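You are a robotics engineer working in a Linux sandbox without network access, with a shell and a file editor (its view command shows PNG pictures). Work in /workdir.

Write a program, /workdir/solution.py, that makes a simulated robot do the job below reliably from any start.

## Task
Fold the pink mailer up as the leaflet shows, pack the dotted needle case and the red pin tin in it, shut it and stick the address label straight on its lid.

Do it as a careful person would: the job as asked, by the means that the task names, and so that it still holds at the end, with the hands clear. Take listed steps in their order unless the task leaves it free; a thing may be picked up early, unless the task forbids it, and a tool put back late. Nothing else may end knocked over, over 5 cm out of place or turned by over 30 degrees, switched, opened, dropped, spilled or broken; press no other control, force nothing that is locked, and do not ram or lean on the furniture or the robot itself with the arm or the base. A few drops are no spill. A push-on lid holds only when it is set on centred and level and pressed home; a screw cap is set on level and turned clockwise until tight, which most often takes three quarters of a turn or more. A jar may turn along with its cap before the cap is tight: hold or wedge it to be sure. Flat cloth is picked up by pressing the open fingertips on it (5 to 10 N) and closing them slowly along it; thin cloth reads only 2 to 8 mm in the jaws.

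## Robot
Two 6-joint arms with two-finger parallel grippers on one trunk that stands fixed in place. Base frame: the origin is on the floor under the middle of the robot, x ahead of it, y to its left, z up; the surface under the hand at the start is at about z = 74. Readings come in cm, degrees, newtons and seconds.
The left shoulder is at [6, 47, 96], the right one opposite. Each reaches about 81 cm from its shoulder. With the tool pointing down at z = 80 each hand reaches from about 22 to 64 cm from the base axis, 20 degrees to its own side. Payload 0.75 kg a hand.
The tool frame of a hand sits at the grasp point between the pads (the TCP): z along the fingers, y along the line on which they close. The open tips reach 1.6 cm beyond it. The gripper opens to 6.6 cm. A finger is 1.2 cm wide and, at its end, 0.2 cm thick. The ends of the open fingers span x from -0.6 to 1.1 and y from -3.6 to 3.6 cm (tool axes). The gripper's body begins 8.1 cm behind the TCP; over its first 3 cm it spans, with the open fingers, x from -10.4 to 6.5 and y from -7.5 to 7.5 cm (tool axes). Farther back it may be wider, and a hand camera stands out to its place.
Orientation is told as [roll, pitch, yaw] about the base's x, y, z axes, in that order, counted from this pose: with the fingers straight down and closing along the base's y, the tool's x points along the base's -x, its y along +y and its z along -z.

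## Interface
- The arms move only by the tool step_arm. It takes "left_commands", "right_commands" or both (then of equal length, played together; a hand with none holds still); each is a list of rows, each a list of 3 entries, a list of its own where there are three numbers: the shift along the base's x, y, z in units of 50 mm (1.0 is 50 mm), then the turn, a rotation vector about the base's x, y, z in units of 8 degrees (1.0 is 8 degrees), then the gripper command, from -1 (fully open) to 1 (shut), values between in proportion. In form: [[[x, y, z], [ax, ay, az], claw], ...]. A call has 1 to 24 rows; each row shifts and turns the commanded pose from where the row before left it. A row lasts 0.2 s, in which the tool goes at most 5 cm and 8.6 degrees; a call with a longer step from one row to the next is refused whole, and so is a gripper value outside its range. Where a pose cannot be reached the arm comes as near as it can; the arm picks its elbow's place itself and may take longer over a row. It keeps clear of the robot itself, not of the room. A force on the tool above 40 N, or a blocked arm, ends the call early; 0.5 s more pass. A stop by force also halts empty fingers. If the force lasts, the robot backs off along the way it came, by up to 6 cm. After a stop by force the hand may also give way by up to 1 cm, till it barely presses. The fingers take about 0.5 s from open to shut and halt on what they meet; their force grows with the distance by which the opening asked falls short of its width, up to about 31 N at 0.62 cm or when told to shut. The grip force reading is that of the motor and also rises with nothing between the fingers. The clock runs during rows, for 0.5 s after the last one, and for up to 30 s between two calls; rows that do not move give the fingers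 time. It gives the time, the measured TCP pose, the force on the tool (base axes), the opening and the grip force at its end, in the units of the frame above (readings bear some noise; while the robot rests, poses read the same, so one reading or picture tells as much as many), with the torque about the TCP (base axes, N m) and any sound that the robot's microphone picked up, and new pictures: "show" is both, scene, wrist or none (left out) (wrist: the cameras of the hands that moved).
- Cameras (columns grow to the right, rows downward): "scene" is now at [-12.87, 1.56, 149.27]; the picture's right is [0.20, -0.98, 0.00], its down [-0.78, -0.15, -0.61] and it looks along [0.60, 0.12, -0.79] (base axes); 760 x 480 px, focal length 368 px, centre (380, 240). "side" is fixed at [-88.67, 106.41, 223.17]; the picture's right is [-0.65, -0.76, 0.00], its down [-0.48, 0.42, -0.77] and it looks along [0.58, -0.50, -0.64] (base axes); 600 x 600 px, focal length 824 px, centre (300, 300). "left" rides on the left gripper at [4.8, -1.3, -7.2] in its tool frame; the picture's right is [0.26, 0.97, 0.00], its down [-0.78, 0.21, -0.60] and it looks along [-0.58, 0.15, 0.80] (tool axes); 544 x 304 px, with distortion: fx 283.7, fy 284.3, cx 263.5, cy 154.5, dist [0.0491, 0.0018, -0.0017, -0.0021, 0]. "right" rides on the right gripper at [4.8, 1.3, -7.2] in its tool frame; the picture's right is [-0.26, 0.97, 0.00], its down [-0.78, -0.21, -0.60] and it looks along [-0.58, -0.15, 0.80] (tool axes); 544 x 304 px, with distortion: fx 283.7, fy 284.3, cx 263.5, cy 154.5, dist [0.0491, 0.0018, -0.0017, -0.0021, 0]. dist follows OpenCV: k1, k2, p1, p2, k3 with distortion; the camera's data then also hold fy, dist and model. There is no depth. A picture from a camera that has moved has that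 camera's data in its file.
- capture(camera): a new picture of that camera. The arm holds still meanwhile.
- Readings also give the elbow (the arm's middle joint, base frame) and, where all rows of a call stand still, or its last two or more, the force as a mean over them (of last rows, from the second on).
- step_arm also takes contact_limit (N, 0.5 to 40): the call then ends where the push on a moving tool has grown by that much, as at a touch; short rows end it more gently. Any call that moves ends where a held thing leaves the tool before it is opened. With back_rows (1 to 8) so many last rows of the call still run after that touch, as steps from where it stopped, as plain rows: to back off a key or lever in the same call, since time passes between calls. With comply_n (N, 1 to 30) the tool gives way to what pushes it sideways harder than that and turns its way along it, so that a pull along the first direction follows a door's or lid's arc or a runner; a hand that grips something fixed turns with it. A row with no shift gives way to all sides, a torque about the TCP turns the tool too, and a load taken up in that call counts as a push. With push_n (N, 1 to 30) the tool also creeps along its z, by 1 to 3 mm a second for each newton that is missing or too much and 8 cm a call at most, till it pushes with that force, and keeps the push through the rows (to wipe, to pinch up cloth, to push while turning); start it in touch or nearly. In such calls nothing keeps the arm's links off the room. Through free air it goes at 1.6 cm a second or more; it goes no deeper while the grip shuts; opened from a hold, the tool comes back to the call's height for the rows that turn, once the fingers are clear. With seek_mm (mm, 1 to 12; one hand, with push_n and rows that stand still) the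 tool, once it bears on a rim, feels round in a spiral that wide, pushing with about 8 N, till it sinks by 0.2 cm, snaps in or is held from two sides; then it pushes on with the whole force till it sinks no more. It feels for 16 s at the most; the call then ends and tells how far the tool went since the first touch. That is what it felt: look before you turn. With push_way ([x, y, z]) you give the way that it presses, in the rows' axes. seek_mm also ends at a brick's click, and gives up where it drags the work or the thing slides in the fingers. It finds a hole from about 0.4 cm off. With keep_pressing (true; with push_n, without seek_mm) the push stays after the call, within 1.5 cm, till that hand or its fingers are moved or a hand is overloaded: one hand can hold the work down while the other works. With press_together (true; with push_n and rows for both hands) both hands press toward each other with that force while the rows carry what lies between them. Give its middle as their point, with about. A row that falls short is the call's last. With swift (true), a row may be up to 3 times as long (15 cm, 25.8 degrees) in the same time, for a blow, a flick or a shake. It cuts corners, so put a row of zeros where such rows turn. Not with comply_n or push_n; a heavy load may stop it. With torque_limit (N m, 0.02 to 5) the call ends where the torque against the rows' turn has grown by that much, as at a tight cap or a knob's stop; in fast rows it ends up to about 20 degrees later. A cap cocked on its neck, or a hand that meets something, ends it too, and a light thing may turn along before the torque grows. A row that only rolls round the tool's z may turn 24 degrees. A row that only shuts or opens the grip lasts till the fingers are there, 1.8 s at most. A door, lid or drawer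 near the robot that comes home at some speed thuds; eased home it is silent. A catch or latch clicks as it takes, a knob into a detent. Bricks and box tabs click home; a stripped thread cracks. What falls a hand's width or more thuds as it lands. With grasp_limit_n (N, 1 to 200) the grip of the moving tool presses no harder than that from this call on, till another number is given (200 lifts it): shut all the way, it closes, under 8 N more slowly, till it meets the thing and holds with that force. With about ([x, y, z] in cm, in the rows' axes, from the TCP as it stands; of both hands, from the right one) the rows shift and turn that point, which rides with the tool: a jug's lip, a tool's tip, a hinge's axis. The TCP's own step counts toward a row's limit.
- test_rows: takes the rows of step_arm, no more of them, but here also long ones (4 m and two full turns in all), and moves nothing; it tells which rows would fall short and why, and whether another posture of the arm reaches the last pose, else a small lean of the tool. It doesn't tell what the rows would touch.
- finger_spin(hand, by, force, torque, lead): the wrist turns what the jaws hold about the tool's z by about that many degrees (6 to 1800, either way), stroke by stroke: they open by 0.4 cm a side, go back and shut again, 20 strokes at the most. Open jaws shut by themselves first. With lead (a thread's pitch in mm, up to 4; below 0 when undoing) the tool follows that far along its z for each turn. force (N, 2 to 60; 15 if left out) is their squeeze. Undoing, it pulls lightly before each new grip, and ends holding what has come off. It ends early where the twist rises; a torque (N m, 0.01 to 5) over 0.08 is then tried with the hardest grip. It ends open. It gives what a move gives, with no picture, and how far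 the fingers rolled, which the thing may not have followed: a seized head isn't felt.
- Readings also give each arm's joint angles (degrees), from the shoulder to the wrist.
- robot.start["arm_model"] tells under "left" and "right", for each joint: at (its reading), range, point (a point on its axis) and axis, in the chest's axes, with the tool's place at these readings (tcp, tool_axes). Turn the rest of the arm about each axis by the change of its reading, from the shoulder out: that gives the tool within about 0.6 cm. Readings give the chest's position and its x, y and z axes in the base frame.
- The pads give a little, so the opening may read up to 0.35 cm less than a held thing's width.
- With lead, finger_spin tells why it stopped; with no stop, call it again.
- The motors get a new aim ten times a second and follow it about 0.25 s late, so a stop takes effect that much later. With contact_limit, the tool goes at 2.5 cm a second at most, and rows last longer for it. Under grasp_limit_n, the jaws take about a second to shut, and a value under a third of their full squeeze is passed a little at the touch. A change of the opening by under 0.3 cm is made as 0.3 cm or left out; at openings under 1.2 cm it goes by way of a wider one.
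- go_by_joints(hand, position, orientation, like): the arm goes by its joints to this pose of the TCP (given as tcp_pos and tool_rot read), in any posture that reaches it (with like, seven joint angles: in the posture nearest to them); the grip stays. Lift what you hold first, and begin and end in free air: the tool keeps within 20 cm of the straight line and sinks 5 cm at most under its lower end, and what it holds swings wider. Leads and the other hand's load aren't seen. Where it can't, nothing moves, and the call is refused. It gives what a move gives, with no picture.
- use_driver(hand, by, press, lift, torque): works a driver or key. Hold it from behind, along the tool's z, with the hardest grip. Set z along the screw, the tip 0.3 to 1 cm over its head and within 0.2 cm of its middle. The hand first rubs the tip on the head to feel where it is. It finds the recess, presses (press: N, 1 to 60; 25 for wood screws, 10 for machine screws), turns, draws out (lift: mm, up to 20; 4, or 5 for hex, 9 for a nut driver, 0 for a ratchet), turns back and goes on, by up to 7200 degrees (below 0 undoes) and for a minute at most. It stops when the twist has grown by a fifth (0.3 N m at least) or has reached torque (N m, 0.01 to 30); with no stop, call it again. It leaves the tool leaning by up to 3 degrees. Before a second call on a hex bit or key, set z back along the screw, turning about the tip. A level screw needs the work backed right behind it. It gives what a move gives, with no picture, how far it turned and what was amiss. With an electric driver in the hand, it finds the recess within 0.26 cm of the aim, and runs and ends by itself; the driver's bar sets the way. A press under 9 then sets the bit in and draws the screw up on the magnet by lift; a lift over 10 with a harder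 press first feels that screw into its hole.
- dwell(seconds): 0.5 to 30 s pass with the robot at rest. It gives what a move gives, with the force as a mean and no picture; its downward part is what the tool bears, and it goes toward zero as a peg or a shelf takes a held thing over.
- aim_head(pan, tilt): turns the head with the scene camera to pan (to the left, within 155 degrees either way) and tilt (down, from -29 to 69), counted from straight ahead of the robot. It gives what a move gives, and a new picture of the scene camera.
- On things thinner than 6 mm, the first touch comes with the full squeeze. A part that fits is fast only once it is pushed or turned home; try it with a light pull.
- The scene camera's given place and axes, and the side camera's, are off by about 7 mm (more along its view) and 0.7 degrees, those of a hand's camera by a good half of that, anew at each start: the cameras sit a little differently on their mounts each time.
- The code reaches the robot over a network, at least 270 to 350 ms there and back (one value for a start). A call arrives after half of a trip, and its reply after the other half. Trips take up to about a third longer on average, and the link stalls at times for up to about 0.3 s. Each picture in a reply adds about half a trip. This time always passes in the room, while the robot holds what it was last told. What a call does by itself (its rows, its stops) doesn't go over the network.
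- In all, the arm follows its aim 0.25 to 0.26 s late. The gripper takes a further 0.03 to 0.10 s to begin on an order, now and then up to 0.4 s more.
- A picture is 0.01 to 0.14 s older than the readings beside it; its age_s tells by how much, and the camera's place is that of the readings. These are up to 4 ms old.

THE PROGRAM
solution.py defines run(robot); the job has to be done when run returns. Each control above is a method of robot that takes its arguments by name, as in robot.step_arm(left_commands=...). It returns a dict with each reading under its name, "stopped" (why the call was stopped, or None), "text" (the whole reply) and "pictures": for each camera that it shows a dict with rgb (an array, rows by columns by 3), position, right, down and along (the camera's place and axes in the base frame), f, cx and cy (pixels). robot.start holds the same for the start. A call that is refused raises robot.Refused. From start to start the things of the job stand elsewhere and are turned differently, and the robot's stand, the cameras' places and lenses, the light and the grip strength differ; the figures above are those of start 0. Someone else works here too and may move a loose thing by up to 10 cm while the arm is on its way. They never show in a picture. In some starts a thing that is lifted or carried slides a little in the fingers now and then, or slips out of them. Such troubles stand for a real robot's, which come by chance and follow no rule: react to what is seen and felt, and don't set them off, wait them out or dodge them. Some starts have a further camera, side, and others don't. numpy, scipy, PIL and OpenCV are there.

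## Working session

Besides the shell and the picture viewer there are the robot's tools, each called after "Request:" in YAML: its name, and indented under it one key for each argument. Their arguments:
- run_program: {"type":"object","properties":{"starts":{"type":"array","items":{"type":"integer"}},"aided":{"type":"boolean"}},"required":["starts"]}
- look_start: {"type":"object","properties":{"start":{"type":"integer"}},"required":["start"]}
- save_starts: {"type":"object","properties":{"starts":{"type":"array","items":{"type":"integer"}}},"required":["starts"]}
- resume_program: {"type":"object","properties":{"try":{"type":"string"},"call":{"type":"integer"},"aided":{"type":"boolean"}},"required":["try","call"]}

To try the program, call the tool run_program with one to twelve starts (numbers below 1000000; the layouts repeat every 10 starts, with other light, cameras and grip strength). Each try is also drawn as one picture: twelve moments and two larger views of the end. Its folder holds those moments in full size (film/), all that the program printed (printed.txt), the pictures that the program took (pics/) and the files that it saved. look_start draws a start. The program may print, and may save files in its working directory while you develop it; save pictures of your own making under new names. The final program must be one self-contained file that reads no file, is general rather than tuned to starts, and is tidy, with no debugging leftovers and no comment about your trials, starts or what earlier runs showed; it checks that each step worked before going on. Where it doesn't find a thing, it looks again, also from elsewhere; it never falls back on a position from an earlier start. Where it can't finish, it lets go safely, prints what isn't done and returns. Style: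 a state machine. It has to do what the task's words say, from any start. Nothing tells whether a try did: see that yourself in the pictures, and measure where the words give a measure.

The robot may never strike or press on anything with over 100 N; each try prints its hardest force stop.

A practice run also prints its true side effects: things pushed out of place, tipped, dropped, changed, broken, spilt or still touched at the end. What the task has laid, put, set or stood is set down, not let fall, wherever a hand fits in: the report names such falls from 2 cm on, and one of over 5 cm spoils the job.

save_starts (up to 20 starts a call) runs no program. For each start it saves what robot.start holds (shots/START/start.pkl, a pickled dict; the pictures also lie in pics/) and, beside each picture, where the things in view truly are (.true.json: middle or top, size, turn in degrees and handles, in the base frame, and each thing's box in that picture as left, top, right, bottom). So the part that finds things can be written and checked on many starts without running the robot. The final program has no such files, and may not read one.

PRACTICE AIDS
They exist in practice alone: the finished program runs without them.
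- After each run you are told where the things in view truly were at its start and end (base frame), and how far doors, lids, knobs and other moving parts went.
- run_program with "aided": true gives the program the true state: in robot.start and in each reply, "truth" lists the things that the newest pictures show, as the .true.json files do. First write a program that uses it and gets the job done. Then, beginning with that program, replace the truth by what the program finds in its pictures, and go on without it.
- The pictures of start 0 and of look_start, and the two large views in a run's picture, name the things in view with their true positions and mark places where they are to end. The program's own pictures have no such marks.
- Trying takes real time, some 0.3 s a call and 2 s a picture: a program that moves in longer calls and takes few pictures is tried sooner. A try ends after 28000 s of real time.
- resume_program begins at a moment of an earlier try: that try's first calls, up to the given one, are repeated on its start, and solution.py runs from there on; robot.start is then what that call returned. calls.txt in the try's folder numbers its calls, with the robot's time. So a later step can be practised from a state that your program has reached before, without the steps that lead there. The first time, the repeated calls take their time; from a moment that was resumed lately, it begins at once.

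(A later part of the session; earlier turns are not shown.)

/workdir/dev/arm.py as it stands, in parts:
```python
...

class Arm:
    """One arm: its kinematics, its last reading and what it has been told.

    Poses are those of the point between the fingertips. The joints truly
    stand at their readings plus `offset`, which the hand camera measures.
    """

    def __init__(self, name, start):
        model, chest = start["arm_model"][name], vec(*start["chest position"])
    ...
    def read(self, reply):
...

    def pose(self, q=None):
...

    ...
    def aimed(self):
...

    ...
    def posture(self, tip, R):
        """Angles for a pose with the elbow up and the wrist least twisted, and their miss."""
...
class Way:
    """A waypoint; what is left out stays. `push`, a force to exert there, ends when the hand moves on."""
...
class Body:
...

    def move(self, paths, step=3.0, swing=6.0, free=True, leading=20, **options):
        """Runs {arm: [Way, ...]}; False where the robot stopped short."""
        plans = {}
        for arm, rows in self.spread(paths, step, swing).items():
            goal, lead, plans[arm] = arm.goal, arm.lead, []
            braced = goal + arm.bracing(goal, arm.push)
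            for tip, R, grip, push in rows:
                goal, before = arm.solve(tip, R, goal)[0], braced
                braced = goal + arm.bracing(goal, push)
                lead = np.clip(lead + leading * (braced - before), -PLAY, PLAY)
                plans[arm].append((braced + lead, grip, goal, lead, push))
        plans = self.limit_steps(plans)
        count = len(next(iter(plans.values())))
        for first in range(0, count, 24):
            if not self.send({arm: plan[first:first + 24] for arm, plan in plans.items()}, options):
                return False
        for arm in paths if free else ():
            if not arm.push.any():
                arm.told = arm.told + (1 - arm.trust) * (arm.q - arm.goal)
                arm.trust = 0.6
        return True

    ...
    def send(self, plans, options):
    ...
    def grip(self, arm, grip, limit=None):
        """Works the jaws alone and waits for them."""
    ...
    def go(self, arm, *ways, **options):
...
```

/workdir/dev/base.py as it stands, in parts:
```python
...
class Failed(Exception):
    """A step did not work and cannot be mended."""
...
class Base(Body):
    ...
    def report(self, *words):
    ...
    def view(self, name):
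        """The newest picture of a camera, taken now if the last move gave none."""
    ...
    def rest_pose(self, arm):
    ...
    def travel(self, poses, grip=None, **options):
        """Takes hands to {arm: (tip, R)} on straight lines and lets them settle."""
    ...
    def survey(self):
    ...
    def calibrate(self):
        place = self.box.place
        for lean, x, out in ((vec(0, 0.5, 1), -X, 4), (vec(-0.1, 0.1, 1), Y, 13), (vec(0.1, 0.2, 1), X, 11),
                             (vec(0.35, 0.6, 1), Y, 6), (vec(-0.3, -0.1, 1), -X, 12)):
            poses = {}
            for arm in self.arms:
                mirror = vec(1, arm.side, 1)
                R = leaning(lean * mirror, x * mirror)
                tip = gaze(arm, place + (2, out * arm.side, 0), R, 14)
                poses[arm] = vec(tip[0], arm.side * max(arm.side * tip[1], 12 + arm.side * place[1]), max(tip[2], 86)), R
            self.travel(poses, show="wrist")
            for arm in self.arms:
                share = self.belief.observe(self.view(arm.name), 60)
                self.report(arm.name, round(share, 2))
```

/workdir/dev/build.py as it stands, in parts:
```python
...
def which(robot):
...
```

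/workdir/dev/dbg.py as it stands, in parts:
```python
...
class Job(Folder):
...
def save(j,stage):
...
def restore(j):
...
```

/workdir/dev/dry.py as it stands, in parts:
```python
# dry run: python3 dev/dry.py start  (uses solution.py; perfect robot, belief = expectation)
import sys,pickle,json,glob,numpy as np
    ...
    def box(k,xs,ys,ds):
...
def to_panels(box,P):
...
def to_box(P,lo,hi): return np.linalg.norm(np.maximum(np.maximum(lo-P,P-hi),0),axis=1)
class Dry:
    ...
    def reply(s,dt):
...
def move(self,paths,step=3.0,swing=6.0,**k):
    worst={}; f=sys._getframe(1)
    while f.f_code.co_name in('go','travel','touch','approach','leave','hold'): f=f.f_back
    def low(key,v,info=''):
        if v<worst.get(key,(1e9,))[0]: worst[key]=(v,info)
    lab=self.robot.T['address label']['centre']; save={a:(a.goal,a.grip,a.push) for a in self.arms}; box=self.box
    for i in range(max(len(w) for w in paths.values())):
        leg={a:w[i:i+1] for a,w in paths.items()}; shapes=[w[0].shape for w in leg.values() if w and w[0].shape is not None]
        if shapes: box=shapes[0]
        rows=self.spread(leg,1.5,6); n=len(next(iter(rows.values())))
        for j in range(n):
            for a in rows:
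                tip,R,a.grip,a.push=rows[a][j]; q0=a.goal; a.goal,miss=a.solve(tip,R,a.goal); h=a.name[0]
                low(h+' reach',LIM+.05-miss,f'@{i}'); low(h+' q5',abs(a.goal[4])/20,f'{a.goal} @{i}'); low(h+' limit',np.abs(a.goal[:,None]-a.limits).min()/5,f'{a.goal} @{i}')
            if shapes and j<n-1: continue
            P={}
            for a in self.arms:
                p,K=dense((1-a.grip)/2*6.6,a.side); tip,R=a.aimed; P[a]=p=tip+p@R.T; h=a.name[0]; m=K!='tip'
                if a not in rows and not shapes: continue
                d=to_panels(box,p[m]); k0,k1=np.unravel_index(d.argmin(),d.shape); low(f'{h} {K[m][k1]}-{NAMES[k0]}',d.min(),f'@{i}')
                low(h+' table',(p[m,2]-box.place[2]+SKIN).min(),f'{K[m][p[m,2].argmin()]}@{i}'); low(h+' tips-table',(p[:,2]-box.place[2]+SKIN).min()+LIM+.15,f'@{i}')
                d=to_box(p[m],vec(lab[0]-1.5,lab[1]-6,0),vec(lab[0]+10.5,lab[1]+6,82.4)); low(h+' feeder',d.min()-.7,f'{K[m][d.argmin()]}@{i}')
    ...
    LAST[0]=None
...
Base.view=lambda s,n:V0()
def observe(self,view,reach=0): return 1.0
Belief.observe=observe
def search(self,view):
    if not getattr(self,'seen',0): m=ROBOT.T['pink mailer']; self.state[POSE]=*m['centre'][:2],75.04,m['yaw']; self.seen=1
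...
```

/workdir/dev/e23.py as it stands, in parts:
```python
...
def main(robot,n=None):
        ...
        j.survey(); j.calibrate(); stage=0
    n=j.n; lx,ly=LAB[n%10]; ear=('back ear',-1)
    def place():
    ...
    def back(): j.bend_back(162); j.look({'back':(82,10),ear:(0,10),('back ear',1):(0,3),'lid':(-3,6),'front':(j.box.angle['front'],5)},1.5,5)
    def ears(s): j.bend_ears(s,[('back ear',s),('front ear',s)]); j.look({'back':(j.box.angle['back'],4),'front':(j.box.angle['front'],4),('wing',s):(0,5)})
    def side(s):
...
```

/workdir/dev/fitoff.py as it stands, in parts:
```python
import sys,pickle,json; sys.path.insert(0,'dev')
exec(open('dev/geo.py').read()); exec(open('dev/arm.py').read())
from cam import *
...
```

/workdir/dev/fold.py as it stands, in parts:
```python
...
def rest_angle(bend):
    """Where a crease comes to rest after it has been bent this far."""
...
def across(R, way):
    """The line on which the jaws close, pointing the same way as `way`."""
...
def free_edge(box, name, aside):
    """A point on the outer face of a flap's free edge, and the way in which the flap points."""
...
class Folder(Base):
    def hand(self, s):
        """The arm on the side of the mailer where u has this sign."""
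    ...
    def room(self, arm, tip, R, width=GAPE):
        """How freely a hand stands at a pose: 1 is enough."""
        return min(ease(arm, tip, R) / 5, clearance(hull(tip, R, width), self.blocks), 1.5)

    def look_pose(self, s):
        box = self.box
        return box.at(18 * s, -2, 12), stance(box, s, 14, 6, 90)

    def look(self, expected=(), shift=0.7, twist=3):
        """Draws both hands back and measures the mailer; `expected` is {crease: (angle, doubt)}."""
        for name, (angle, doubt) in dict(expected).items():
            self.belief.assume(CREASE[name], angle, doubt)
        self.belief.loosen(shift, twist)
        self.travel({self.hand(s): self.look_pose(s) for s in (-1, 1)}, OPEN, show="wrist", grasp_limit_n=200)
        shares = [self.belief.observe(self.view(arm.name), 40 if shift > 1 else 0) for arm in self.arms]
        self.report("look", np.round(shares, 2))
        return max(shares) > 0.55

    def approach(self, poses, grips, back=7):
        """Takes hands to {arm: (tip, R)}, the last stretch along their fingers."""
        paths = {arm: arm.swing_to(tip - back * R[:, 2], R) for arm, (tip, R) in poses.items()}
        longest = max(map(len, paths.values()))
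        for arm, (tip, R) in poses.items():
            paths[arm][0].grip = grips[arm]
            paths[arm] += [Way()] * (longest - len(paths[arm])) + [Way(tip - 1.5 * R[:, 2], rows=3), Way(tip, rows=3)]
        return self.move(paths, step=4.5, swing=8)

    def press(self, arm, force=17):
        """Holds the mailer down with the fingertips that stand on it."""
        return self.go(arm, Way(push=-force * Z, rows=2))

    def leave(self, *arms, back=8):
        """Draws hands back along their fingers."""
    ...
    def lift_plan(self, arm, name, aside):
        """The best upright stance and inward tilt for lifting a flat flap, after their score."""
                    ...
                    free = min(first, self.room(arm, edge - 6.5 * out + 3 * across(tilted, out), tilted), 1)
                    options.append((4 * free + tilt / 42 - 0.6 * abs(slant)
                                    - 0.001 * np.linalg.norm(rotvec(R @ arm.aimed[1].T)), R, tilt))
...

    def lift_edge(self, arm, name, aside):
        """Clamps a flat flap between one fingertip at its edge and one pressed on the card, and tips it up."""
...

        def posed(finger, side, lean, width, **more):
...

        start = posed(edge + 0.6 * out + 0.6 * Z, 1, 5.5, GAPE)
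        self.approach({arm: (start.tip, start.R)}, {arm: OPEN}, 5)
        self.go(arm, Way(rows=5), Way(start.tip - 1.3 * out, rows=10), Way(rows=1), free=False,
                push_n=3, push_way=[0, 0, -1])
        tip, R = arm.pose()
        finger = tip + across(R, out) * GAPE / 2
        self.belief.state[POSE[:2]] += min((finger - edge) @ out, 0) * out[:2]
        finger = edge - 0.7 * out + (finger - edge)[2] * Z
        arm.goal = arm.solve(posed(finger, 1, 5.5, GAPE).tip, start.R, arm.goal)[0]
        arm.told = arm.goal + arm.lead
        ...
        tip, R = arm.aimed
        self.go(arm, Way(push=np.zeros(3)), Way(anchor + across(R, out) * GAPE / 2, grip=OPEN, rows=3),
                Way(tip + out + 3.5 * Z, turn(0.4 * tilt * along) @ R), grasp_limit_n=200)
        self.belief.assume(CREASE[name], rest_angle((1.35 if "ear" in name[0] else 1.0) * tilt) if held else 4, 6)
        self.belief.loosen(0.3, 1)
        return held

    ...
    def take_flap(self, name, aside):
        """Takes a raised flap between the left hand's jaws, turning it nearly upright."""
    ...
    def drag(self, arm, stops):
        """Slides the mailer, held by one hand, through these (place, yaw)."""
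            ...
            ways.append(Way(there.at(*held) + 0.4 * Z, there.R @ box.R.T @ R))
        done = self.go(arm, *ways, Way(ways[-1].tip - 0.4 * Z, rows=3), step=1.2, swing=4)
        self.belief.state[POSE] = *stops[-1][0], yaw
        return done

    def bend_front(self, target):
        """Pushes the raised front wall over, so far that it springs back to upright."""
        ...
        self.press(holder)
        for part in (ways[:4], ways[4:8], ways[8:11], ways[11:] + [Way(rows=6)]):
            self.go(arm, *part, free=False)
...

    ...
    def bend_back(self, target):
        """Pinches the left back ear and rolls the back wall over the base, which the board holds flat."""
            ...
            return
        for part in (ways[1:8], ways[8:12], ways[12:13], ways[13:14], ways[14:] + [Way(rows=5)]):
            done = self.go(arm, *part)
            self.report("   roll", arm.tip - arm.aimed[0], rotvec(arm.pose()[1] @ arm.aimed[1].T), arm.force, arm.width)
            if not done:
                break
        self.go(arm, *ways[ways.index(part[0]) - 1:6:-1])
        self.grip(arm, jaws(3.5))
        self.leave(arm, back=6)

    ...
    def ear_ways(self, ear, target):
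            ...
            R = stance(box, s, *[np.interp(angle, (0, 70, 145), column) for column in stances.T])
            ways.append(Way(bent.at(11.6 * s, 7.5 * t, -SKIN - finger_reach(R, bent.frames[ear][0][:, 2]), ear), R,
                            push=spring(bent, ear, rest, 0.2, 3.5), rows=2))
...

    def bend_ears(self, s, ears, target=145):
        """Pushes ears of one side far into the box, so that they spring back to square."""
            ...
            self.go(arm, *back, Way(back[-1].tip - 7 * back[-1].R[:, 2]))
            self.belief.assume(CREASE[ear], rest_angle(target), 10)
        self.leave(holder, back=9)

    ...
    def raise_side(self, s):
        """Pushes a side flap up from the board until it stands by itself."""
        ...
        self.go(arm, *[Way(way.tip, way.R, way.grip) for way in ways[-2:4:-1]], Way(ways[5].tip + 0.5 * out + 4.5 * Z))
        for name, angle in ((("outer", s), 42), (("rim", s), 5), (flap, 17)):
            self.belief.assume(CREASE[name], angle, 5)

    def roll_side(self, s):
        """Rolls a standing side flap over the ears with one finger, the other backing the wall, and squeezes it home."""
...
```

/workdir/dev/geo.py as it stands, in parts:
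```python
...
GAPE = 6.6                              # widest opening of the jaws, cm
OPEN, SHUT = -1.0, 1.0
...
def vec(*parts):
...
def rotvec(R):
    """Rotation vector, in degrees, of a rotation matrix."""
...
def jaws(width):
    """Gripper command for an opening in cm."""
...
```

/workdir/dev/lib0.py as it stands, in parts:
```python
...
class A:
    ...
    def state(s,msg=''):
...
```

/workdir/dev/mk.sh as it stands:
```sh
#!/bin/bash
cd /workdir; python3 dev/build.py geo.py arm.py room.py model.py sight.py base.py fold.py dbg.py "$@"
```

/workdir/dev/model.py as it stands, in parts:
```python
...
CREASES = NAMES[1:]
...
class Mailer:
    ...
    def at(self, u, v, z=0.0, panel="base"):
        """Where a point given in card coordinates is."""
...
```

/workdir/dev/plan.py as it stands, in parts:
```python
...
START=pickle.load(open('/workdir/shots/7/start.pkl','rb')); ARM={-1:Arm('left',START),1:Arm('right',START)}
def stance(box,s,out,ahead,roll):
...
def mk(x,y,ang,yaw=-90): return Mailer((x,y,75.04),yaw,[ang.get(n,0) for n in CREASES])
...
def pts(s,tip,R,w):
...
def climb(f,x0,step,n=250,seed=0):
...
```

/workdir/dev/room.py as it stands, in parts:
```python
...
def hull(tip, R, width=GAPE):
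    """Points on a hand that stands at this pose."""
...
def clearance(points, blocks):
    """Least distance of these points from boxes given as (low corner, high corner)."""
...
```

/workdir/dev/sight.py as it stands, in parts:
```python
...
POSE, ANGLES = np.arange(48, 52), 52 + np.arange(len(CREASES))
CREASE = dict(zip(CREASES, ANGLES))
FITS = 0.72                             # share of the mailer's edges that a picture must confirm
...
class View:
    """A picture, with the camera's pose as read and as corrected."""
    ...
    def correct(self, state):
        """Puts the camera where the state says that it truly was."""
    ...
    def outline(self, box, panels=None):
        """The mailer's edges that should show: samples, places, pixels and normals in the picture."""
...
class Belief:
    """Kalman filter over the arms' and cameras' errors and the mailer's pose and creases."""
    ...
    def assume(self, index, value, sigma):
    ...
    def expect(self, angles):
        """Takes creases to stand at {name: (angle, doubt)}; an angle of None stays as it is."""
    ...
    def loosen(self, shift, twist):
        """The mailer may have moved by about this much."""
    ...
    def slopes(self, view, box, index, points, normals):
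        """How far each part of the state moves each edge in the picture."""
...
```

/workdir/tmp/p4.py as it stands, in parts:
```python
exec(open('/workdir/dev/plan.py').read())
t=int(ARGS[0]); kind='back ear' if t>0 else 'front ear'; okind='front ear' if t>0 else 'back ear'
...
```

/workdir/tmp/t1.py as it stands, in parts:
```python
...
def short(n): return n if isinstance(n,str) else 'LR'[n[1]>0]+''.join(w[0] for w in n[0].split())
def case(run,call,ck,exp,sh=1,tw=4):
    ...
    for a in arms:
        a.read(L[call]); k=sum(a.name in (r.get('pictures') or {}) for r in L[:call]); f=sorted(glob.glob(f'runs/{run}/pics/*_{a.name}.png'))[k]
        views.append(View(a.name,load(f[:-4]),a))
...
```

View /workdir/tmp/a.png

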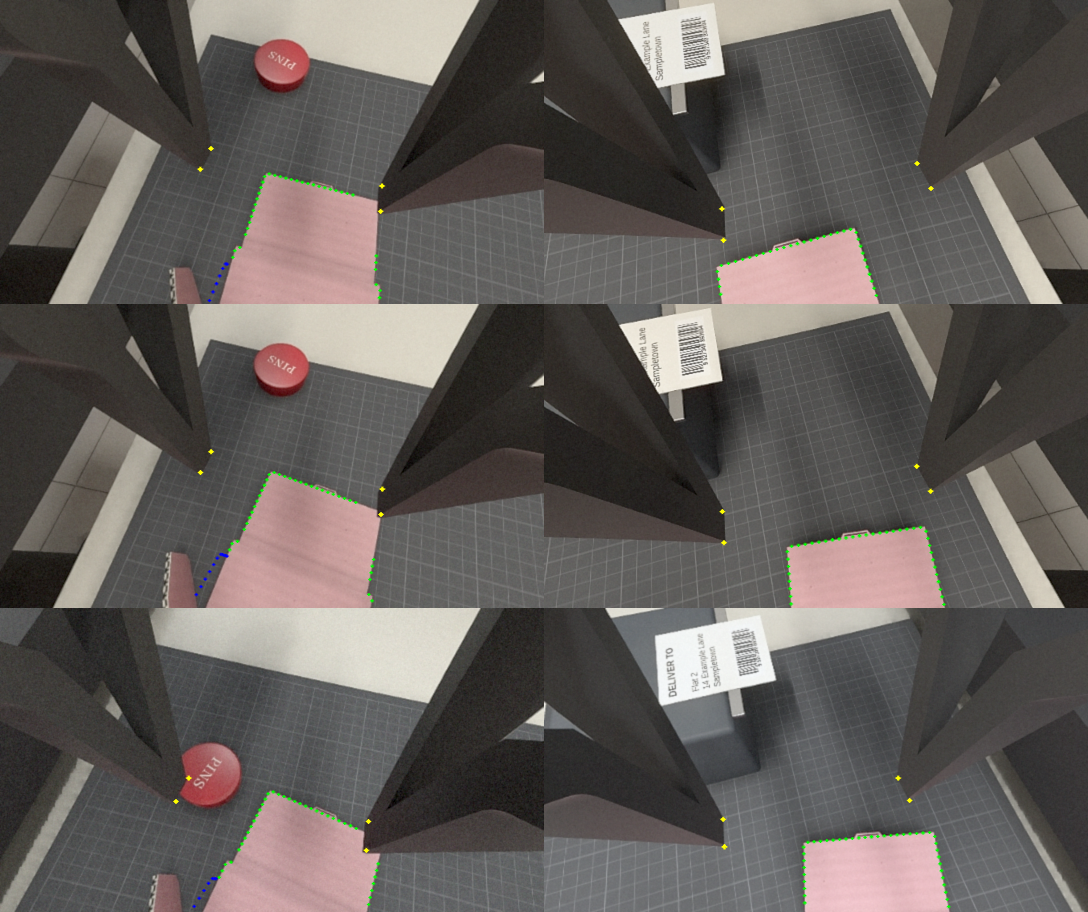

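```bash
cd /workdir; dev/mk.sh e23.py; cat > tmp/p5.py <<'E'
exec(open('/workdir/dev/plan.py').read())
V={s:View(a.name,START['pictures'][a.name],a) for s,a in ARM.items()}; B=Belief(list(ARM.values()))
def both(k,a): return {(k,s):a for s in (1,-1)}
SH=[({'front':19,**both('inner',18),('back ear',-1):43},['front',('inner',1),('inner',-1),('back ear',-1)]),
    ({'front':80,**both('inner',18),('back ear',-1):43},['front',('front ear',1),('front ear',-1),('back ear',-1)]),
    ({'front':80,'back':80,**both('inner',18)},['front','back',('front ear',1),('front ear',-1),('back ear',-1),('back ear',1)]),
    ({'front':80,'back':80,**both('inner',18),**both('front ear',72),**both('back ear',72)},['front','back',('front ear',1),('front ear',-1),('back ear',-1),('back ear',1),('inner',1),('inner',-1)]),
    ({'front':85,'back':85,**both('inner',90),**both('outer',90),**both('rim',90),**both('front ear',90),**both('back ear',90)},['front','back',('inner',1),('inner',-1),('outer',1),('outer',-1)])]
SH=[(mk(35.5,0,a),n) for a,n in SH]
def f(x,detail=False):
    pen=0; res=[]
    for s,a in ARM.items():
        b=SH[0][0]; tip,R=b.at(s*x[0],x[1],x[2]),stance(b,s,*x[3:6]); q,m=a.posture(tip,R); V[s].q=q; V[s].correct(B.state)
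        pen+=m+max(0,25-q[4])/10+max(0,9-x[2]); P=pts(s,tip,R,6.6)[0]
        pen+=max(0,4-to_panels(SH[2][0],P).min())+max(0,3-to_box(P,vec(-20,-60,70),vec(18,60,83.3)).min())+max(0,3-to_box(P,vec(30,-60,0),vec(60,-24.5,82.4)).min())+max(0,4-np.abs(P[:,1]).min())
    tot=[]
    for b,names in SH:
        I=np.diag(1/np.square([2,2,.1,5]+[20]*len(CREASES)))
        for v in V.values():
            i,p,_,n=v.outline(b); H=B.slopes(v,b,i,p,n)[:,48:]; I=I+H.T@H/9
        sg=np.sqrt(np.diag(np.linalg.inv(I))); r=[sg[4+CREASES.index(n)] for n in names]; tot+=r+list(sg[[0,1,3]]*(15,15,4)); res.append((sg[[0,1,3]].round(2),np.round(r,1)))
    return res if detail else -np.sqrt(np.mean(np.square(tot)))-2*pen
np.set_printoptions(precision=2)
for x0 in [[(18,-2,12,5,6,-90),(15,-8,12,0,5,-125)],[(12,-9,14,0,5,-145),(16,-5,16,0,0,-110)]][int(ARGS[0])]:
    x,b=climb(f,x0,(2,2,2,5,5,12),120); print(x.round(),round(b,2),flush=True)
    for r in f(x,True): print('    ',*r)
E
(python3 tmp/p5.py 0 > tmp/o1.txt 2>&1 &) ; python3 tmp/p5.py 1 > tmp/o2.txt 2>&1; sleep 5; cat tmp/o1.txt tmp/o2.txt
```

```text
[ 18.  -2.  10.   5.   4. -87.] -5.73
     [0.02 0.04 0.09] [ 1.6 11.8 11.5  3.5]
     [0.02 0.04 0.09] [0.5 0.9 1.  3.6]
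     [0.03 0.04 0.09] [0.5 1.  0.9 1.  1.6 1.6]
     [0.02 0.04 0.09] [ 0.5  0.8  1.9  1.9  1.2  1.2 12.  11.9]
     [0.04 0.04 0.22] [ 0.9  1.3 20.  20.   1.1  1.2]
[  13.  -10.    9.    7.   25. -119.] -4.96
     [0.05 0.03 0.15] [1.3 9.7 9.4 2.7]
     [0.05 0.04 0.18] [0.5 1.2 1.2 2.6]
     [0.05 0.04 0.2 ] [0.5 2.  1.2 1.2 2.6 2.5]
     [0.04 0.04 0.2 ] [ 0.5  1.5  2.6  2.6  5.   4.9 10.   9.9]
     [0.04 0.04 0.2 ] [ 0.5  2.1 16.7 16.7  1.   0.9]
[  11.  -10.   11.    4.    1. -144.] -5.26
     [0.05 0.03 0.12] [ 1.1 12.6 12.   1.3]
     [0.04 0.05 0.17] [0.5 1.2 1.2 1.3]
     [0.05 0.04 0.25] [0.5 1.4 1.4 1.4 2.2 2.3]
     [0.05 0.04 0.24] [ 0.6  1.5  1.7  1.7  4.   4.5 12.4 12.3]
     [0.05 0.03 0.21] [ 0.6  1.9 15.8 15.8  0.9  0.9]
[ 17.  -2.  13.   2.  -1. -98.] -5.8
     [0.03 0.04 0.1 ] [ 3.7 12.1 11.9  2. ]
     [0.03 0.05 0.1 ] [0.5 1.  1.  2. ]
     [0.03 0.04 0.1 ] [0.6 0.9 1.  1.  1.5 1.6]
     [0.02 0.04 0.1 ] [ 0.5  0.9  1.8  1.8  1.2  1.2 12.4 12.4]
     [0.04 0.04 0.22] [ 1.   1.1 20.  20.   1.   1. ]
```

```bash
cd /workdir; python3 - <<'E'
s=open('tmp/p5.py').read(); s=s[:s.index('for x0 in')]+'''
for x in [(22,-4,11,3,4,-100),(21,-6,12,0,4,-108),(23,-7,12,6,6,-110),(20,-8,13,0,6,-115)]:
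    print(x,round(f(x),2))
    for r in f(x,True): print('    ',*r)
'''
open('tmp/p6.py','w').write(s)
E
python3 tmp/p6.py
```

```text
(22, -4, 11, 3, 4, -100) -9.55
     [0.03 0.05 0.12] [ 2.9 12.3 12.1  5.8]
     [0.03 0.06 0.12] [20.  20.  20.   5.8]
     [0.04 0.07 0.13] [20.   1.2 20.  20.   1.5  1.5]
     [0.03 0.06 0.12] [ 0.9  1.1  2.5  2.4  1.4  1.4 12.4 12.4]
     [0.03 0.05 0.22] [ 0.9  2.2 20.  20.   2.1  2. ]
(21, -6, 12, 0, 4, -108) -9.69
     [0.04 0.05 0.13] [10.9 12.5 12.   6.1]
     [0.03 0.06 0.12] [20.  20.  20.   5.9]
     [0.03 0.07 0.14] [20.   1.3 20.  20.   1.8  1.8]
     [0.03 0.05 0.14] [ 0.8  1.3  2.4  2.4  1.4  1.4 12.4 12.2]
     [0.06 0.05 0.34] [ 1.6  1.9 20.  20.   1.6  1.5]
(23, -7, 12, 6, 6, -110) -9.54
     [0.04 0.05 0.14] [ 9.4 11.9 11.6  3.6]
     [0.04 0.05 0.15] [20.  20.  20.   3.6]
     [0.05 0.05 0.17] [20.   1.2 20.  20.   1.6  1.6]
     [0.04 0.04 0.15] [ 1.3  1.1  2.8  2.8  1.4  1.4 11.8 11.8]
     [0.07 0.05 0.38] [ 2.   1.7 20.  20.   1.4  1.4]
(20, -8, 13, 0, 6, -115) -9.5
     [0.04 0.05 0.16] [ 7.  12.  11.6  3.6]
     [0.04 0.05 0.16] [20.  20.  20.   3.6]
     [0.05 0.04 0.19] [20.   1.3 20.  20.   1.8  1.8]
     [0.04 0.04 0.16] [ 2.4  1.2  2.4  2.4  1.3  1.3 11.9 11.8]
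     [0.07 0.04 0.33] [ 1.2  1.9 20.  20.   1.1  1.1]
```

```bash
cd /workdir; python3 - <<'E'
def rep(a,b,n=1):
    global s
    assert s.count(a)==n,(a,s.count(a)); s=s.replace(a,b)
s=open('dev/arm.py').read()
rep('''class Arm:''','''class Stopped(Exception):
    """The robot broke off a move."""


class Arm:''')
rep('''    def move(self, paths, step=3.0, swing=6.0, free=True, leading=20, **options):
        """Runs {arm: [Way, ...]}; False where the robot stopped short."""''','''    def move(self, paths, step=3.0, swing=6.0, free=True, leading=20, show=None, **options):
        """Runs {arm: [Way, ...]}; False where a hand fell short or met what it was feeling for."""''')
rep('''            if not self.send({arm: plan[first:first + 24] for arm, plan in plans.items()}, options):
                return False''','''            pictures = {"show": show} if show and first + 24 >= count else {}
            if not self.send({arm: plan[first:first + 24] for arm, plan in plans.items()}, {**options, **pictures}):
                if self.reply["stopped"] and "contact_limit" not in options:
                    raise Stopped(self.reply["stopped"])
                return False''')
open('dev/arm.py','w').write(s)

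s=open('dev/base.py').read()
rep('''            for arm in self.arms:
                share = self.belief.observe(self.view(arm.name), 60)
                self.report(arm.name, round(share, 2))''','''            self.report("calibrate", [round(self.belief.observe([self.view(arm.name)], reach=60), 2) for arm in self.arms])''')
open('dev/base.py','w').write(s)

s=open('dev/fold.py').read()
a=s.index("    def look_pose("); b=s.index("    def approach(")
s=s[:a]+'''    def look_pose(self, s):
        return self.box.at(17 * s, -1.5, 10.5), stance(self.box, s, 5, 4, -90)

    def look(self, expected=(), shift=1.0, twist=4):
        """Draws both hands back and measures the mailer; `expected` is {crease: (angle, doubt)}."""
        self.belief.expect(dict(expected))
        for attempt in range(3):
            if attempt:
                self.survey()
            self.belief.loosen(shift, twist)
            self.travel({self.hand(s): self.look_pose(s) for s in (-1, 1)}, OPEN, show="wrist", grasp_limit_n=200)
            share = self.belief.observe([self.view(arm.name) for arm in self.arms], (0, -9, 9), 70)
            self.report("look", round(share, 2))
            if share > FITS:
                return
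        raise Failed("the mailer cannot be made out")

    def glance(self, arm):
        """Checks in a hand's picture that the mailer is still about where it was taken to be."""
        before = self.box
        self.belief.loosen(0.7, 2)
        share = self.belief.observe([self.view(arm.name)])
        self.report("  glance", round(share, 2), self.box.place - before.place, round(self.box.yaw - before.yaw, 1))
        return share > FITS and np.linalg.norm(self.box.place - before.place) < 2.5 and abs(self.box.yaw - before.yaw) < 6

'''+s[b:]
rep("""                    options.append((4 * free + tilt / 42 - 0.6 * abs(slant)""","""                    options.append((4 * free + tilt / 42 - (3 if name == "front" else 0.6) * abs(slant)""")
rep("clearance(hull(tip, R, width), self.blocks), 1.5)","2 * clearance(hull(tip, R, width), self.blocks), 1.5)")
rep("""        start = posed(edge + 0.6 * out + 0.6 * Z, 1, 5.5, GAPE)
        self.approach({arm: (start.tip, start.R)}, {arm: OPEN}, 5)
""","""        start = posed(edge + 0.6 * out + 5 * Z, 1, 5.5, GAPE)
        self.travel({arm: (start.tip, start.R)}, OPEN, show="wrist")
        if not self.glance(arm):
            return False
        edge = free_edge(self.box, name, aside)[0]
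        start = posed(edge + 0.6 * out + 0.6 * Z, 1, 5.5, GAPE)
        self.go(arm, Way(start.tip + 1.5 * Z, rows=2), Way(start.tip, rows=3))
""")
rep("""        finger = tip + across(R, out) * GAPE / 2
        self.belief.state[POSE[:2]] += min((finger - edge) @ out, 0) * out[:2]
        finger = edge - 0.7 * out + (finger - edge)[2] * Z
""","""        finger = edge - 0.7 * out + (tip + across(R, out) * GAPE / 2 - edge)[2] * Z
        self.belief.state[POSE[:2]] -= 0.9 * out[:2]
""")
rep("""        self.go(arm, Way(push=np.zeros(3)), Way(anchor + across(R, out) * GAPE / 2, grip=OPEN, rows=3),""",
"""        self.go(arm, Way(push=np.zeros(3), rows=3), Way(anchor + across(R, out) * GAPE / 2 + 0.3 * Z, grip=OPEN, rows=3),""")
rep("""        self.belief.assume(CREASE[name], rest_angle((1.35 if "ear" in name[0] else 1.0) * tilt) if held else 4, 6)
        self.belief.loosen(0.3, 1)
""","""        self.belief.expect({name: (rest_angle((1.35 if "ear" in name[0] else 1.0) * tilt) if held else 4, 6)})
""")
rep("""        done = self.go(arm, *ways, Way(ways[-1].tip - 0.4 * Z, rows=3), step=1.2, swing=4)
        self.belief.state[POSE] = *stops[-1][0], yaw
        return done
""","""        self.go(arm, *ways, Way(ways[-1].tip - 0.4 * Z, rows=3), step=1.2, swing=4)
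        self.belief.state[POSE] = *stops[-1][0], yaw
""")
rep("""        for part in (ways[:4], ways[4:8], ways[8:11], ways[11:] + [Way(rows=6)]):""","""        for part in (ways[:8], ways[8:] + [Way(rows=12)]):""")
rep("""        for part in (ways[1:8], ways[8:12], ways[12:13], ways[13:14], ways[14:] + [Way(rows=5)]):
            done = self.go(arm, *part)
            self.report("   roll", arm.tip - arm.aimed[0], rotvec(arm.pose()[1] @ arm.aimed[1].T), arm.force, arm.width)
            if not done:
                break
        self.go(arm, *ways[ways.index(part[0]) - 1:6:-1])
""","""        for part in (ways[1:8], ways[8:] + [Way(rows=8)]):
            self.go(arm, *part)
            self.report("   roll", arm.tip - arm.aimed[0], rotvec(arm.pose()[1] @ arm.aimed[1].T), arm.force, arm.width)
        self.go(arm, *ways[-2:5:-1])
""")
rep("bent.at(11.6 * s, 7.5 * t,","bent.at(11.7 * s, 7.0 * t,")
rep("def bend_ears(self, s, ears, target=145):","def bend_ears(self, s, ears, target=138):")
rep("""            self.belief.assume(CREASE[ear], rest_angle(target), 10)
""","""            self.belief.expect({ear: (rest_angle(target), 10)})
""")
rep("""        for name, angle in ((("outer", s), 42), (("rim", s), 5), (flap, 17)):
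            self.belief.assume(CREASE[name], angle, 5)
""","""        self.belief.expect({("outer", s): (42, 5), ("rim", s): (5, 5), flap: (17, 5)})
""")
open('dev/fold.py','w').write(s)
s=open('dev/dry.py').read()
rep("def observe(self,view,reach=0): return 1.0","def observe(self,*a,**k): return 1.0")
rep("def search(self,view):","def search(self,view,span=0):")
rep("if f.f_code.co_name in(","if f.f_code.co_name in(",0) if 0 else None
rep("'leave','hold')","'leave','hold','press')")
open('dev/dry.py','w').write(s)
E
cat > dev/e24.py <<'E'
LAB={0:(40.8,-29.2),1:(44.5,-31.7),2:(36.1,-26.8),3:(36.9,-27),4:(36.9,-32.4),5:(47.1,-37.9),6:(36.5,-32.8),7:(40.8,-32.6),8:(41.8,-37.1),9:(46.9,-28)}
def dry_main(robot): main(robot,which(robot))
def main(robot,n=None):
    j=Job(robot); dry='DRY' in globals(); stage=restore(j)
    if stage is None:
        j.n=n=which(robot.r) if n is None else n; lx,ly=LAB[n%10]; j.blocks.append((vec(lx-1.5,ly-6,70),vec(lx+10.5,ly+6,82.4)))
        j.survey(); j.calibrate(); stage=0
    n=j.n; lx,ly=LAB[n%10]; ear=('back ear',-1)
    def need(ok,what):
        if not ok: raise Failed(what)
    def raised(name): return j.box.angle[name]+(j.box.angle['rim',name[1]] if name[0]=='inner' else 0)>11
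    def place():
        for k in range(4):
            b=j.box; goal=vec(35.5 if n%10 not in(5,9) else 37,max(ly+30.5,-2 if n%10==5 else -9),b.place[2])
            name,aside=(ear,7.1) if j.lift_plan(j.left,ear,7.1)[0]>3.6 else (('inner',-1),0)
            if not raised(name) and not j.lift_edge(j.left,name,aside) and not dry: j.look(); continue
            ok=j.take_flap(name,aside) or dry; b=j.box
            if ok:
                j.travel({j.right:j.rest_pose(j.right)})
                j.drag(j.left,[(b.place+(goal-b.place)*min(1.6*k,1),b.yaw+(-90-b.yaw)*k) for k in np.linspace(0,1,6)[1:]])
            j.grip(j.left,jaws(4.5)); j.leave(j.left); j.look({name:(43 if name==ear else 22,8),**({} if name==ear else {('outer',-1):(8,6)})},1.5,5)
            if ok and name==ear: return
        need(0,'place')
    def lifts():
        for k in range(3):
            todo=[t for t in ((j.right,'front',3.2),(j.right,('inner',1),0),(j.left,('inner',-1),0)) if not raised(t[1])]
            if not todo: return
            for arm,name,aside in todo:
                ok=j.lift_edge(arm,name,aside)
                if dry: j.belief.state[CREASE[name]]=17
                elif not ok: break
                if name!='front': j.travel({arm:j.look_pose(1 if arm is j.right else -1)})
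            j.look()
        need(0,'lifts')
    def front(): j.bend_front(143); j.look({'front':(78,8),('front ear',1):(0,6),('front ear',-1):(0,6)}); need(j.box.angle['front']>70,'front')
    def back(): j.bend_back(162); j.look({'back':(79,8),ear:(3,10),('back ear',1):(-3,4),'lid':(-3,6),'front':(None,5)},1.5,6); need(j.box.angle['back']>70,'back')
    def ears(s):
        j.bend_ears(s,[('back ear',s),('front ear',s)]); j.look({'back':(None,4),'front':(None,4),('wing',s):(0,4)})
        need(min(j.box.angle['back ear',s],j.box.angle['front ear',s])>55,'ears')
    def side(s):
        j.raise_side(s); j.roll_side(s); j.look({('outer',s):(90,8),('rim',s):(90,6),('inner',s):(90,8),('back ear',s):(90,2),('front ear',s):(90,2),'back':(None,4),'front':(None,4)},1.5,5)
        need(min(j.box.angle['outer',s],j.box.angle['inner',s],j.box.angle['rim',s])>75,'side')
    steps=[place,lifts,front,back,lambda:ears(-1),lambda:ears(1),lambda:side(-1),lambda:side(1)]
    for k in range(stage,len(steps)):
        print('## stage',k); steps[k](); save(j,k+1)
E
dev/mk.sh e24.py; python3 dev/dry.py 7 2>&1| cut -c1-200 | grep "\[[a-z_]*:\|##\|sim\|Error\|line\|lift"
```

```text
## stage 0
  lift ('back ear', -1) 34 -0.34
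## stage 1
  lift front 42 0.0
  lift ('inner', 1) 42 0.0
  lift ('inner', -1) 42 0.0
## stage 2
    [bend_front:1067] l finger-('back ear', -1) 0.5 @6
    [bend_front:1068] l finger-('back ear', -1) 0.5 @0
    [bend_front:1070] l finger-('back ear', -1) 0.5 @0
    [bend_front:1070] l finger-('back ear', -1) 0.5 @0
    [bend_front:1073] l finger-('back ear', -1) 0.5 @0
    [bend_front:1074] l finger-('back ear', -1) 0.5 @0
## stage 3
    [bend_back:1096] l rail-('inner', -1) 0.0 @6
    [bend_back:1098] l rail-('inner', -1) 0.5 @0
## stage 4
    [bend_ears:1127] l finger-('front ear', -1) 0.2 @4
    [bend_ears:1131] l finger-('front ear', -1) 0.3 @0
## stage 5
    [bend_ears:1127] r feeder -0.3 cube@3
    [bend_ears:1127] r finger-('front ear', 1) 0.2 @4
    [bend_ears:1131] r finger-('front ear', 1) 0.3 @0
## stage 6
    [raise_side:1158] hands 0.1 @5
    [roll_side:1179] hands 0.6 @1
    [roll_side:1181] l finger-('rim', -1) 0.4 @0; l finger-('outer', -1) -0.0 @1
    [roll_side:1185] l finger-('front ear', -1) 0.4 @0
    [roll_side:1187] l finger-('front ear', -1) 0.3 @0
    [roll_side:1188] l finger-('front ear', -1) 0.3 @0
## stage 7
    [raise_side:1155] r feeder 0.4 finger@4; l finger-('inner', -1) 0.5 @4
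    [raise_side:1156] l finger-('inner', -1) 0.5 @0
    [raise_side:1158] l finger-('inner', -1) 0.5 @0
    [raise_side:1158] l finger-('inner', -1) 0.5 @0; hands 0.1 @5
    [roll_side:1175] r feeder 0.4 finger@1
    [roll_side:1177] l finger-('inner', -1) 0.5 @0
    [roll_side:1177] l finger-('inner', -1) 0.5 @0
    [roll_side:1177] l finger-('inner', -1) 0.5 @0
    [roll_side:1179] l finger-('inner', -1) 0.5 @0; hands 0.6 @1
    [roll_side:1181] r finger-('rim', 1) 0.4 @0; r finger-('outer', 1) -0.0 @1
    [roll_side:1185] r finger-('front ear', 1) 0.4 @0
    [roll_side:1187] r finger-('front ear', 1) 0.3 @0
    [roll_side:1188] r finger-('front ear', 1) 0.3 @0
sim time 351 calls 123
```

```bash
cd /workdir; sed -i 's/ly+30.5/ly+32/' dev/e24.py; dev/mk.sh e24.py
```

```text
(no output)
```

Request:
run_program:
  starts: [7,6,1]
  aided: true

```text
start 7: the program ran to its end; ended at 111 s after 33 calls; force stops 0; side effects: order box is still touched; order box front is still touched; picture: runs/031_start7/film.png
truly, at the start (base frame, cm): pink mailer middle [34.7, 1.0, 75.0], turned -95.0 degrees; dotted needle case middle [54.7, 28.7, 75.7], turned 35.0 degrees; pink mailer inside top [35.1, 1.0, 75.2], turned -95.0 degrees; red pin tin middle [31.1, 30.2, 75.7], turned 161.0 degrees; address label middle [40.8, -32.6, 82.4], turned -91.0 degrees; pink mailer left inner wall middle [36.2, 18.1, 75.0], turned to -0.0 degrees (shut 90.0, open 0.0); pink mailer left wall top middle [35.9, 15.2, 75.0], turned to -0.0 degrees (shut 90.0, open 0.0); pink mailer left outer wall middle [35.7, 12.1, 75.0], turned to 0.0 degrees (shut 90.0, open 0.0); pink mailer right wall top middle [33.5, -13.1, 75.0], turned to -0.0 degrees (shut 90.0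, open 0.0); pink mailer left back ear middle [43.3, 10.6, 75.0], turned to 0.0 degrees (shut 90.0, open 0.0); pink mailer right outer wall middle [33.8, -10.0, 75.0], turned to 0.0 degrees (shut 90.0, open 0.0); pink mailer right inner wall middle [33.3, -16.1, 75.0], turned to -0.0 degrees (shut 90.0, open 0.0); pink mailer left front ear middle [27.9, 11.9, 75.0], turned to -0.0 degrees (shut 90.0, open 0.0); pink mailer right front ear middle [26.1, -8.5, 75.0], turned to -0.0 degrees (shut 90.0, open 0.0); pink mailer right back ear middle [41.6, -9.8, 75.0], turned to 0.0 degrees (shut 90.0, open 0.0); black project board middle [40.9, -3.6, 74.4], turned -91.0 degrees
truly, at the end (base frame, cm): pink mailer middle [34.8, -1.4, 76.1], turned -92.0 degrees; dotted needle case middle [54.7, 28.7, 75.7], turned 35.0 degrees; pink mailer inside top [35.2, -1.5, 76.3], turned -92.0 degrees; red pin tin middle [31.2, 30.2, 75.7], turned 161.0 degrees; address label middle [40.8, -32.6, 82.4], turned -91.0 degrees; pink mailer front wall middle [27.1, -1.1, 77.2], turned to 18.4 degrees (shut 90.0, open 0.0); pink mailer right front ear middle [26.8, -11.3, 77.4], turned to 0.0 degrees (shut 90.0, open 0.0); pink mailer right outer wall middle [34.3, -12.5, 76.4], turned to 0.4 degrees (shut 90.0, open 0.0); black project board middle [40.9, -3.6, 74.4], turned -91.0 degrees; pink mailer right wall top middle [34.2, -15.6, 76.5], turned to 0.0 degrees (shut 90.0, open 0.0); pink mailer left inner wall middle [35.5, 15.7, 75.8], turned to -0.0 degrees (shut 90.0, open 0.0); pink mailer back wall middle [42.7, -1.8, 75.9], turned to -0.6 degrees (shut 90.0, open 0.0); pink mailer left wall top middle [35.4, 12.7, 75.8], turned to 0.0 degrees (shut 90.0, open 0.0); pink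 mailer left front ear middle [27.6, 9.1, 76.9], turned to 0.0 degrees (shut 90.0, open 0.0); pink mailer left outer wall middle [35.3, 9.6, 75.9], turned to 0.6 degrees (shut 90.0, open 0.0); pink mailer right back ear middle [42.1, -12.0, 76.1], turned to 0.1 degrees (shut 90.0, open 0.0)
truly, parts that move: pink mailer left inner wall turns from 90 (shut) to 0 (open) degrees: -0 at the start, -0 to -0 on the way, -0 at the end; pink mailer left wall top turns from 90 (shut) to 0 (open) degrees: -0 at the start, -0 to -0 on the way, 0 at the end; pink mailer left outer wall turns from 90 (shut) to 0 (open) degrees: 0 at the start, 0 to 0.6 on the way, 0.6 at the end; pink mailer right wall top turns from 90 (shut) to 0 (open) degrees: -0 at the start, -0 to -0 on the way, 0 at the end; pink mailer left back ear turns from 90 (shut) to 0 (open) degrees: 0 at the start, 0 to 78.1 on the way, 44.1 at the end; pink mailer right outer wall turns from 90 (shut) to 0 (open) degrees: 0 at the start, 0 to 0.4 on the way, 0.4 at the end; pink mailer right inner wall turns from 90 (shut) to 0 (open) degrees: -0 at the start, -0 to -0 on the way, -0 at the end; pink mailer left front ear turns from 90 (shut) to 0 (open) degrees: -0 at the start, -0 to -0 on the way, 0 at the end

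start 6: the program ran to its end; ended at 112 s after 33 calls; force stops 0; side effects: none; picture: runs/031_start6/film.png
truly, at the start (base frame, cm): pink mailer middle [29.6, -3.6, 75.0], turned -91.0 degrees; dotted needle case middle [46.8, 23.9, 75.7], turned -99.0 degrees; pink mailer inside top [30.0, -3.6, 75.2], turned -91.0 degrees; red pin tin middle [29.1, 20.5, 75.7], turned -108.0 degrees; address label middle [36.5, -32.8, 82.4], turned -91.0 degrees; pink mailer right outer wall middle [29.4, -14.7, 75.0], turned to 0.0 degrees (shut 90.0, open 0.0); pink mailer right back ear middle [37.1, -14.0, 75.0], turned to 0.0 degrees (shut 90.0, open 0.0); pink mailer right wall top middle [29.3, -17.8, 75.0], turned to -0.0 degrees (shut 90.0, open 0.0); pink mailer right inner wall middle [29.2, -20.8, 75.0], turned to -0.0 degrees (shut 90.0, open 0.0); pink mailer back wall middle [37.5, -3.8, 75.0], turned to -0.0 degrees (shut 90.0, open 0.0); black project board middle [36.6, -3.7, 74.4], turned -91.0 degrees; pink mailer right front ear middle [21.6, -13.6, 75.0], turned to -0.0 degrees (shut 90.0, open 0.0); pink mailer right lid wing middle [45.1, -13.1, 75.0], turned to 0.0 degrees (shut 90.0, open 0.0); pink mailer left inner wall middle [30.0, 13.6, 75.0], turned to -0.0 degrees (shut 90.0, open 0.0); pink mailer left wall top middle [30.0, 10.6, 75.0], turned to -0.0 degrees (shut 90.0, open 0.0); pink mailer left outer wall middle [29.9, 7.5, 75.0], turned to 0.0 degrees (shut 90.0, open 0.0)
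truly, at the end (base frame, cm): pink mailer middle [35.2, -0.9, 75.0], turned -91.0 degrees; dotted needle case middle [46.8, 23.9, 75.7], turned -99.0 degrees; pink mailer inside top [35.6, -0.9, 75.2], turned -91.0 degrees; red pin tin middle [29.3, 21.1, 75.7], turned -100.0 degrees; address label middle [36.5, -32.8, 82.4], turned -91.0 degrees; pink mailer front wall middle [27.4, -0.8, 75.9], turned to 19.5 degrees (shut 90.0, open 0.0); black project board middle [36.6, -3.8, 74.4], turned -91.0 degrees; pink mailer right front ear middle [27.4, -11.0, 75.9], turned to 0.2 degrees (shut 90.0, open 0.0); pink mailer right outer wall middle [35.0, -12.0, 75.1], turned to 0.4 degrees (shut 90.0, open 0.0); pink mailer right wall top middle [35.0, -15.1, 75.1], turned to 0.0 degrees (shut 90.0, open 0.0); pink mailer left inner wall middle [35.3, 16.3, 75.1], turned to -0.0 degrees (shut 90.0, open 0.0); pink mailer back wall middle [43.1, -1.0, 75.0], turned to -0.1 degrees (shut 90.0, open 0.0); pink mailer left wall top middle [35.3, 13.3, 75.1], turned to 0.0 degrees (shut 90.0, open 0.0); pink mailer left front ear middle [27.7, 9.4, 75.9], turned to 0.2 degrees (shut 90.0, open 0.0); pink mailer right back ear middle [42.8, -11.2, 75.1], turned to 0.9 degrees (shut 90.0, open 0.0); pink mailer left outer wall middle [35.3, 10.2, 75.1], turned to 0.3 degrees (shut 90.0, open 0.0)
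truly, parts that move: pink mailer right outer wall turns from 90 (shut) to 0 (open) degrees: 0 at the start, 0 to 0.5 on the way, 0.4 at the end; pink mailer right back ear turns from 90 (shut) to 0 (open) degrees: 0 at the start, 0 to 0.9 on the way, 0.9 at the end; pink mailer right wall top turns from 90 (shut) to 0 (open) degrees: -0 at the start, -0 to -0 on the way, 0 at the end; pink mailer right inner wall turns from 90 (shut) to 0 (open) degrees: -0 at the start, -0 to -0 on the way, 0 at the end; pink mailer back wall turns from 90 (shut) to 0 (open) degrees: -0 at the start, -0.2 to 0.4 on the way, -0.1 at the end; pink mailer right front ear turns from 90 (shut) to 0 (open) degrees: -0 at the start, -0 to 0.2 on the way, 0.2 at the end; pink mailer right lid wing turns from 90 (shut) to 0 (open) degrees: 0 at the start, 0 to 0.2 on the way, 0.2 at the end; pink mailer left inner wall turns from 90 (shut) to 0 (open) degrees: -0 at the start, -0 to -0 on the way, -0 at the end

start 1: the program ran to its end; ended at 61 s after 16 calls; force stops 0; side effects: none; picture: runs/031_start1/film.png
truly, at the start (base frame, cm): pink mailer middle [34.7, 0.2, 75.0], turned -115.0 degrees; dotted needle case middle [48.3, 31.8, 75.7], turned -90.0 degrees; pink mailer inside top [35.1, 0.1, 75.2], turned -115.0 degrees; red pin tin middle [29.6, 24.2, 75.7], turned 29.0 degrees; address label middle [44.5, -31.7, 82.4], turned -87.0 degrees; pink mailer left inner wall middle [42.1, 15.8, 75.0], turned to -0.0 degrees (shut 90.0, open 0.0); pink mailer right outer wall middle [29.9, -9.8, 75.0], turned to 0.0 degrees (shut 90.0, open 0.0); pink mailer right front ear middle [23.3, -5.7, 75.0], turned to -0.0 degrees (shut 90.0, open 0.0);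 pink mailer left wall top middle [40.8, 13.1, 75.0], turned to -0.0 degrees (shut 90.0, open 0.0); pink mailer right wall top middle [28.6, -12.6, 75.0], turned to -0.0 degrees (shut 90.0, open 0.0); pink mailer front wall middle [27.6, 3.6, 75.0], turned to 0.0 degrees (shut 90.0, open 0.0); pink mailer right inner wall middle [27.3, -15.3, 75.0], turned to -0.0 degrees (shut 90.0, open 0.0); pink mailer left outer wall middle [39.5, 10.3, 75.0], turned to 0.0 degrees (shut 90.0, open 0.0); pink mailer left front ear middle [32.1, 12.8, 75.0], turned to -0.0 degrees (shut 90.0, open 0.0); pink mailer right back ear middle [37.3, -12.3, 75.0], turned to 0.0 degrees (shut 90.0, open 0.0); pink mailer back wall middle [41.8, -3.2, 75.0], turned to -0.0 degrees (shut 90.0, open 0.0)
truly, at the end (base frame, cm): pink mailer middle [33.8, -1.7, 75.0], turned -116.0 degrees; dotted needle case middle [48.3, 31.7, 75.7], turned -90.0 degrees; pink mailer inside top [34.2, -1.9, 75.2], turned -116.0 degrees; red pin tin middle [29.6, 24.2, 75.7], turned 29.0 degrees; address label middle [44.5, -31.7, 82.4], turned -87.0 degrees; pink mailer left back ear middle [45.3, 3.9, 75.8], turned to 19.7 degrees (shut 90.0, open 0.0); pink mailer left outer wall middle [38.7, 8.2, 75.1], turned to 0.2 degrees (shut 90.0, open 0.0); black project board middle [42.4, -2.7, 74.4], turned -87.0 degrees; pink mailer left wall top middle [40.1, 11.0, 75.1], turned to -0.0 degrees (shut 90.0, open 0.0); pink mailer back wall middle [40.9, -5.2, 75.0], turned to 0.1 degrees (shut 90.0, open 0.0); pink mailer left lid wing middle [52.0, -0.4, 75.1], turned to 0.8 degrees (shut 90.0, open 0.0); pink mailer left inner wall middle [41.4, 13.7, 75.1], turned to -0.0 degrees (shut 90.0, open 0.0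); pink mailer right outer wall middle [29.0, -11.7, 75.0], turned to -0.0 degrees (shut 90.0, open 0.0); pink mailer right wall top middle [27.6, -14.5, 75.0], turned to -0.0 degrees (shut 90.0, open 0.0); pink mailer lid middle [47.9, -8.6, 75.1], turned to 0.1 degrees (shut 90.0, open 0.0); pink mailer right inner wall middle [26.3, -17.2, 75.0], turned to -0.0 degrees (shut 90.0, open 0.0)
truly, parts that move: pink mailer left inner wall turns from 90 (shut) to 0 (open) degrees: -0 at the start, -0 to -0 on the way, -0 at the end; pink mailer right outer wall turns from 90 (shut) to 0 (open) degrees: 0 at the start, 0 to 0 on the way, -0 at the end; pink mailer right front ear turns from 90 (shut) to 0 (open) degrees: -0 at the start, -0 to -0 on the way, -0 at the end; pink mailer left wall top turns from 90 (shut) to 0 (open) degrees: -0 at the start, -0 to -0 on the way, -0 at the end; pink mailer right wall top turns from 90 (shut) to 0 (open) degrees: -0 at the start, -0 to -0 on the way, -0 at the end; pink mailer front wall turns from 90 (shut) to 0 (open) degrees: 0 at the start, 0 to 0 on the way, 0 at the end; pink mailer right inner wall turns from 90 (shut) to 0 (open) degrees: -0 at the start, -0 to -0 on the way, -0 at the end; pink mailer left outer wall turns from 90 (shut) to 0 (open) degrees: 0 at the start, 0 to 0.5 on the way, 0.2 at the end
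```

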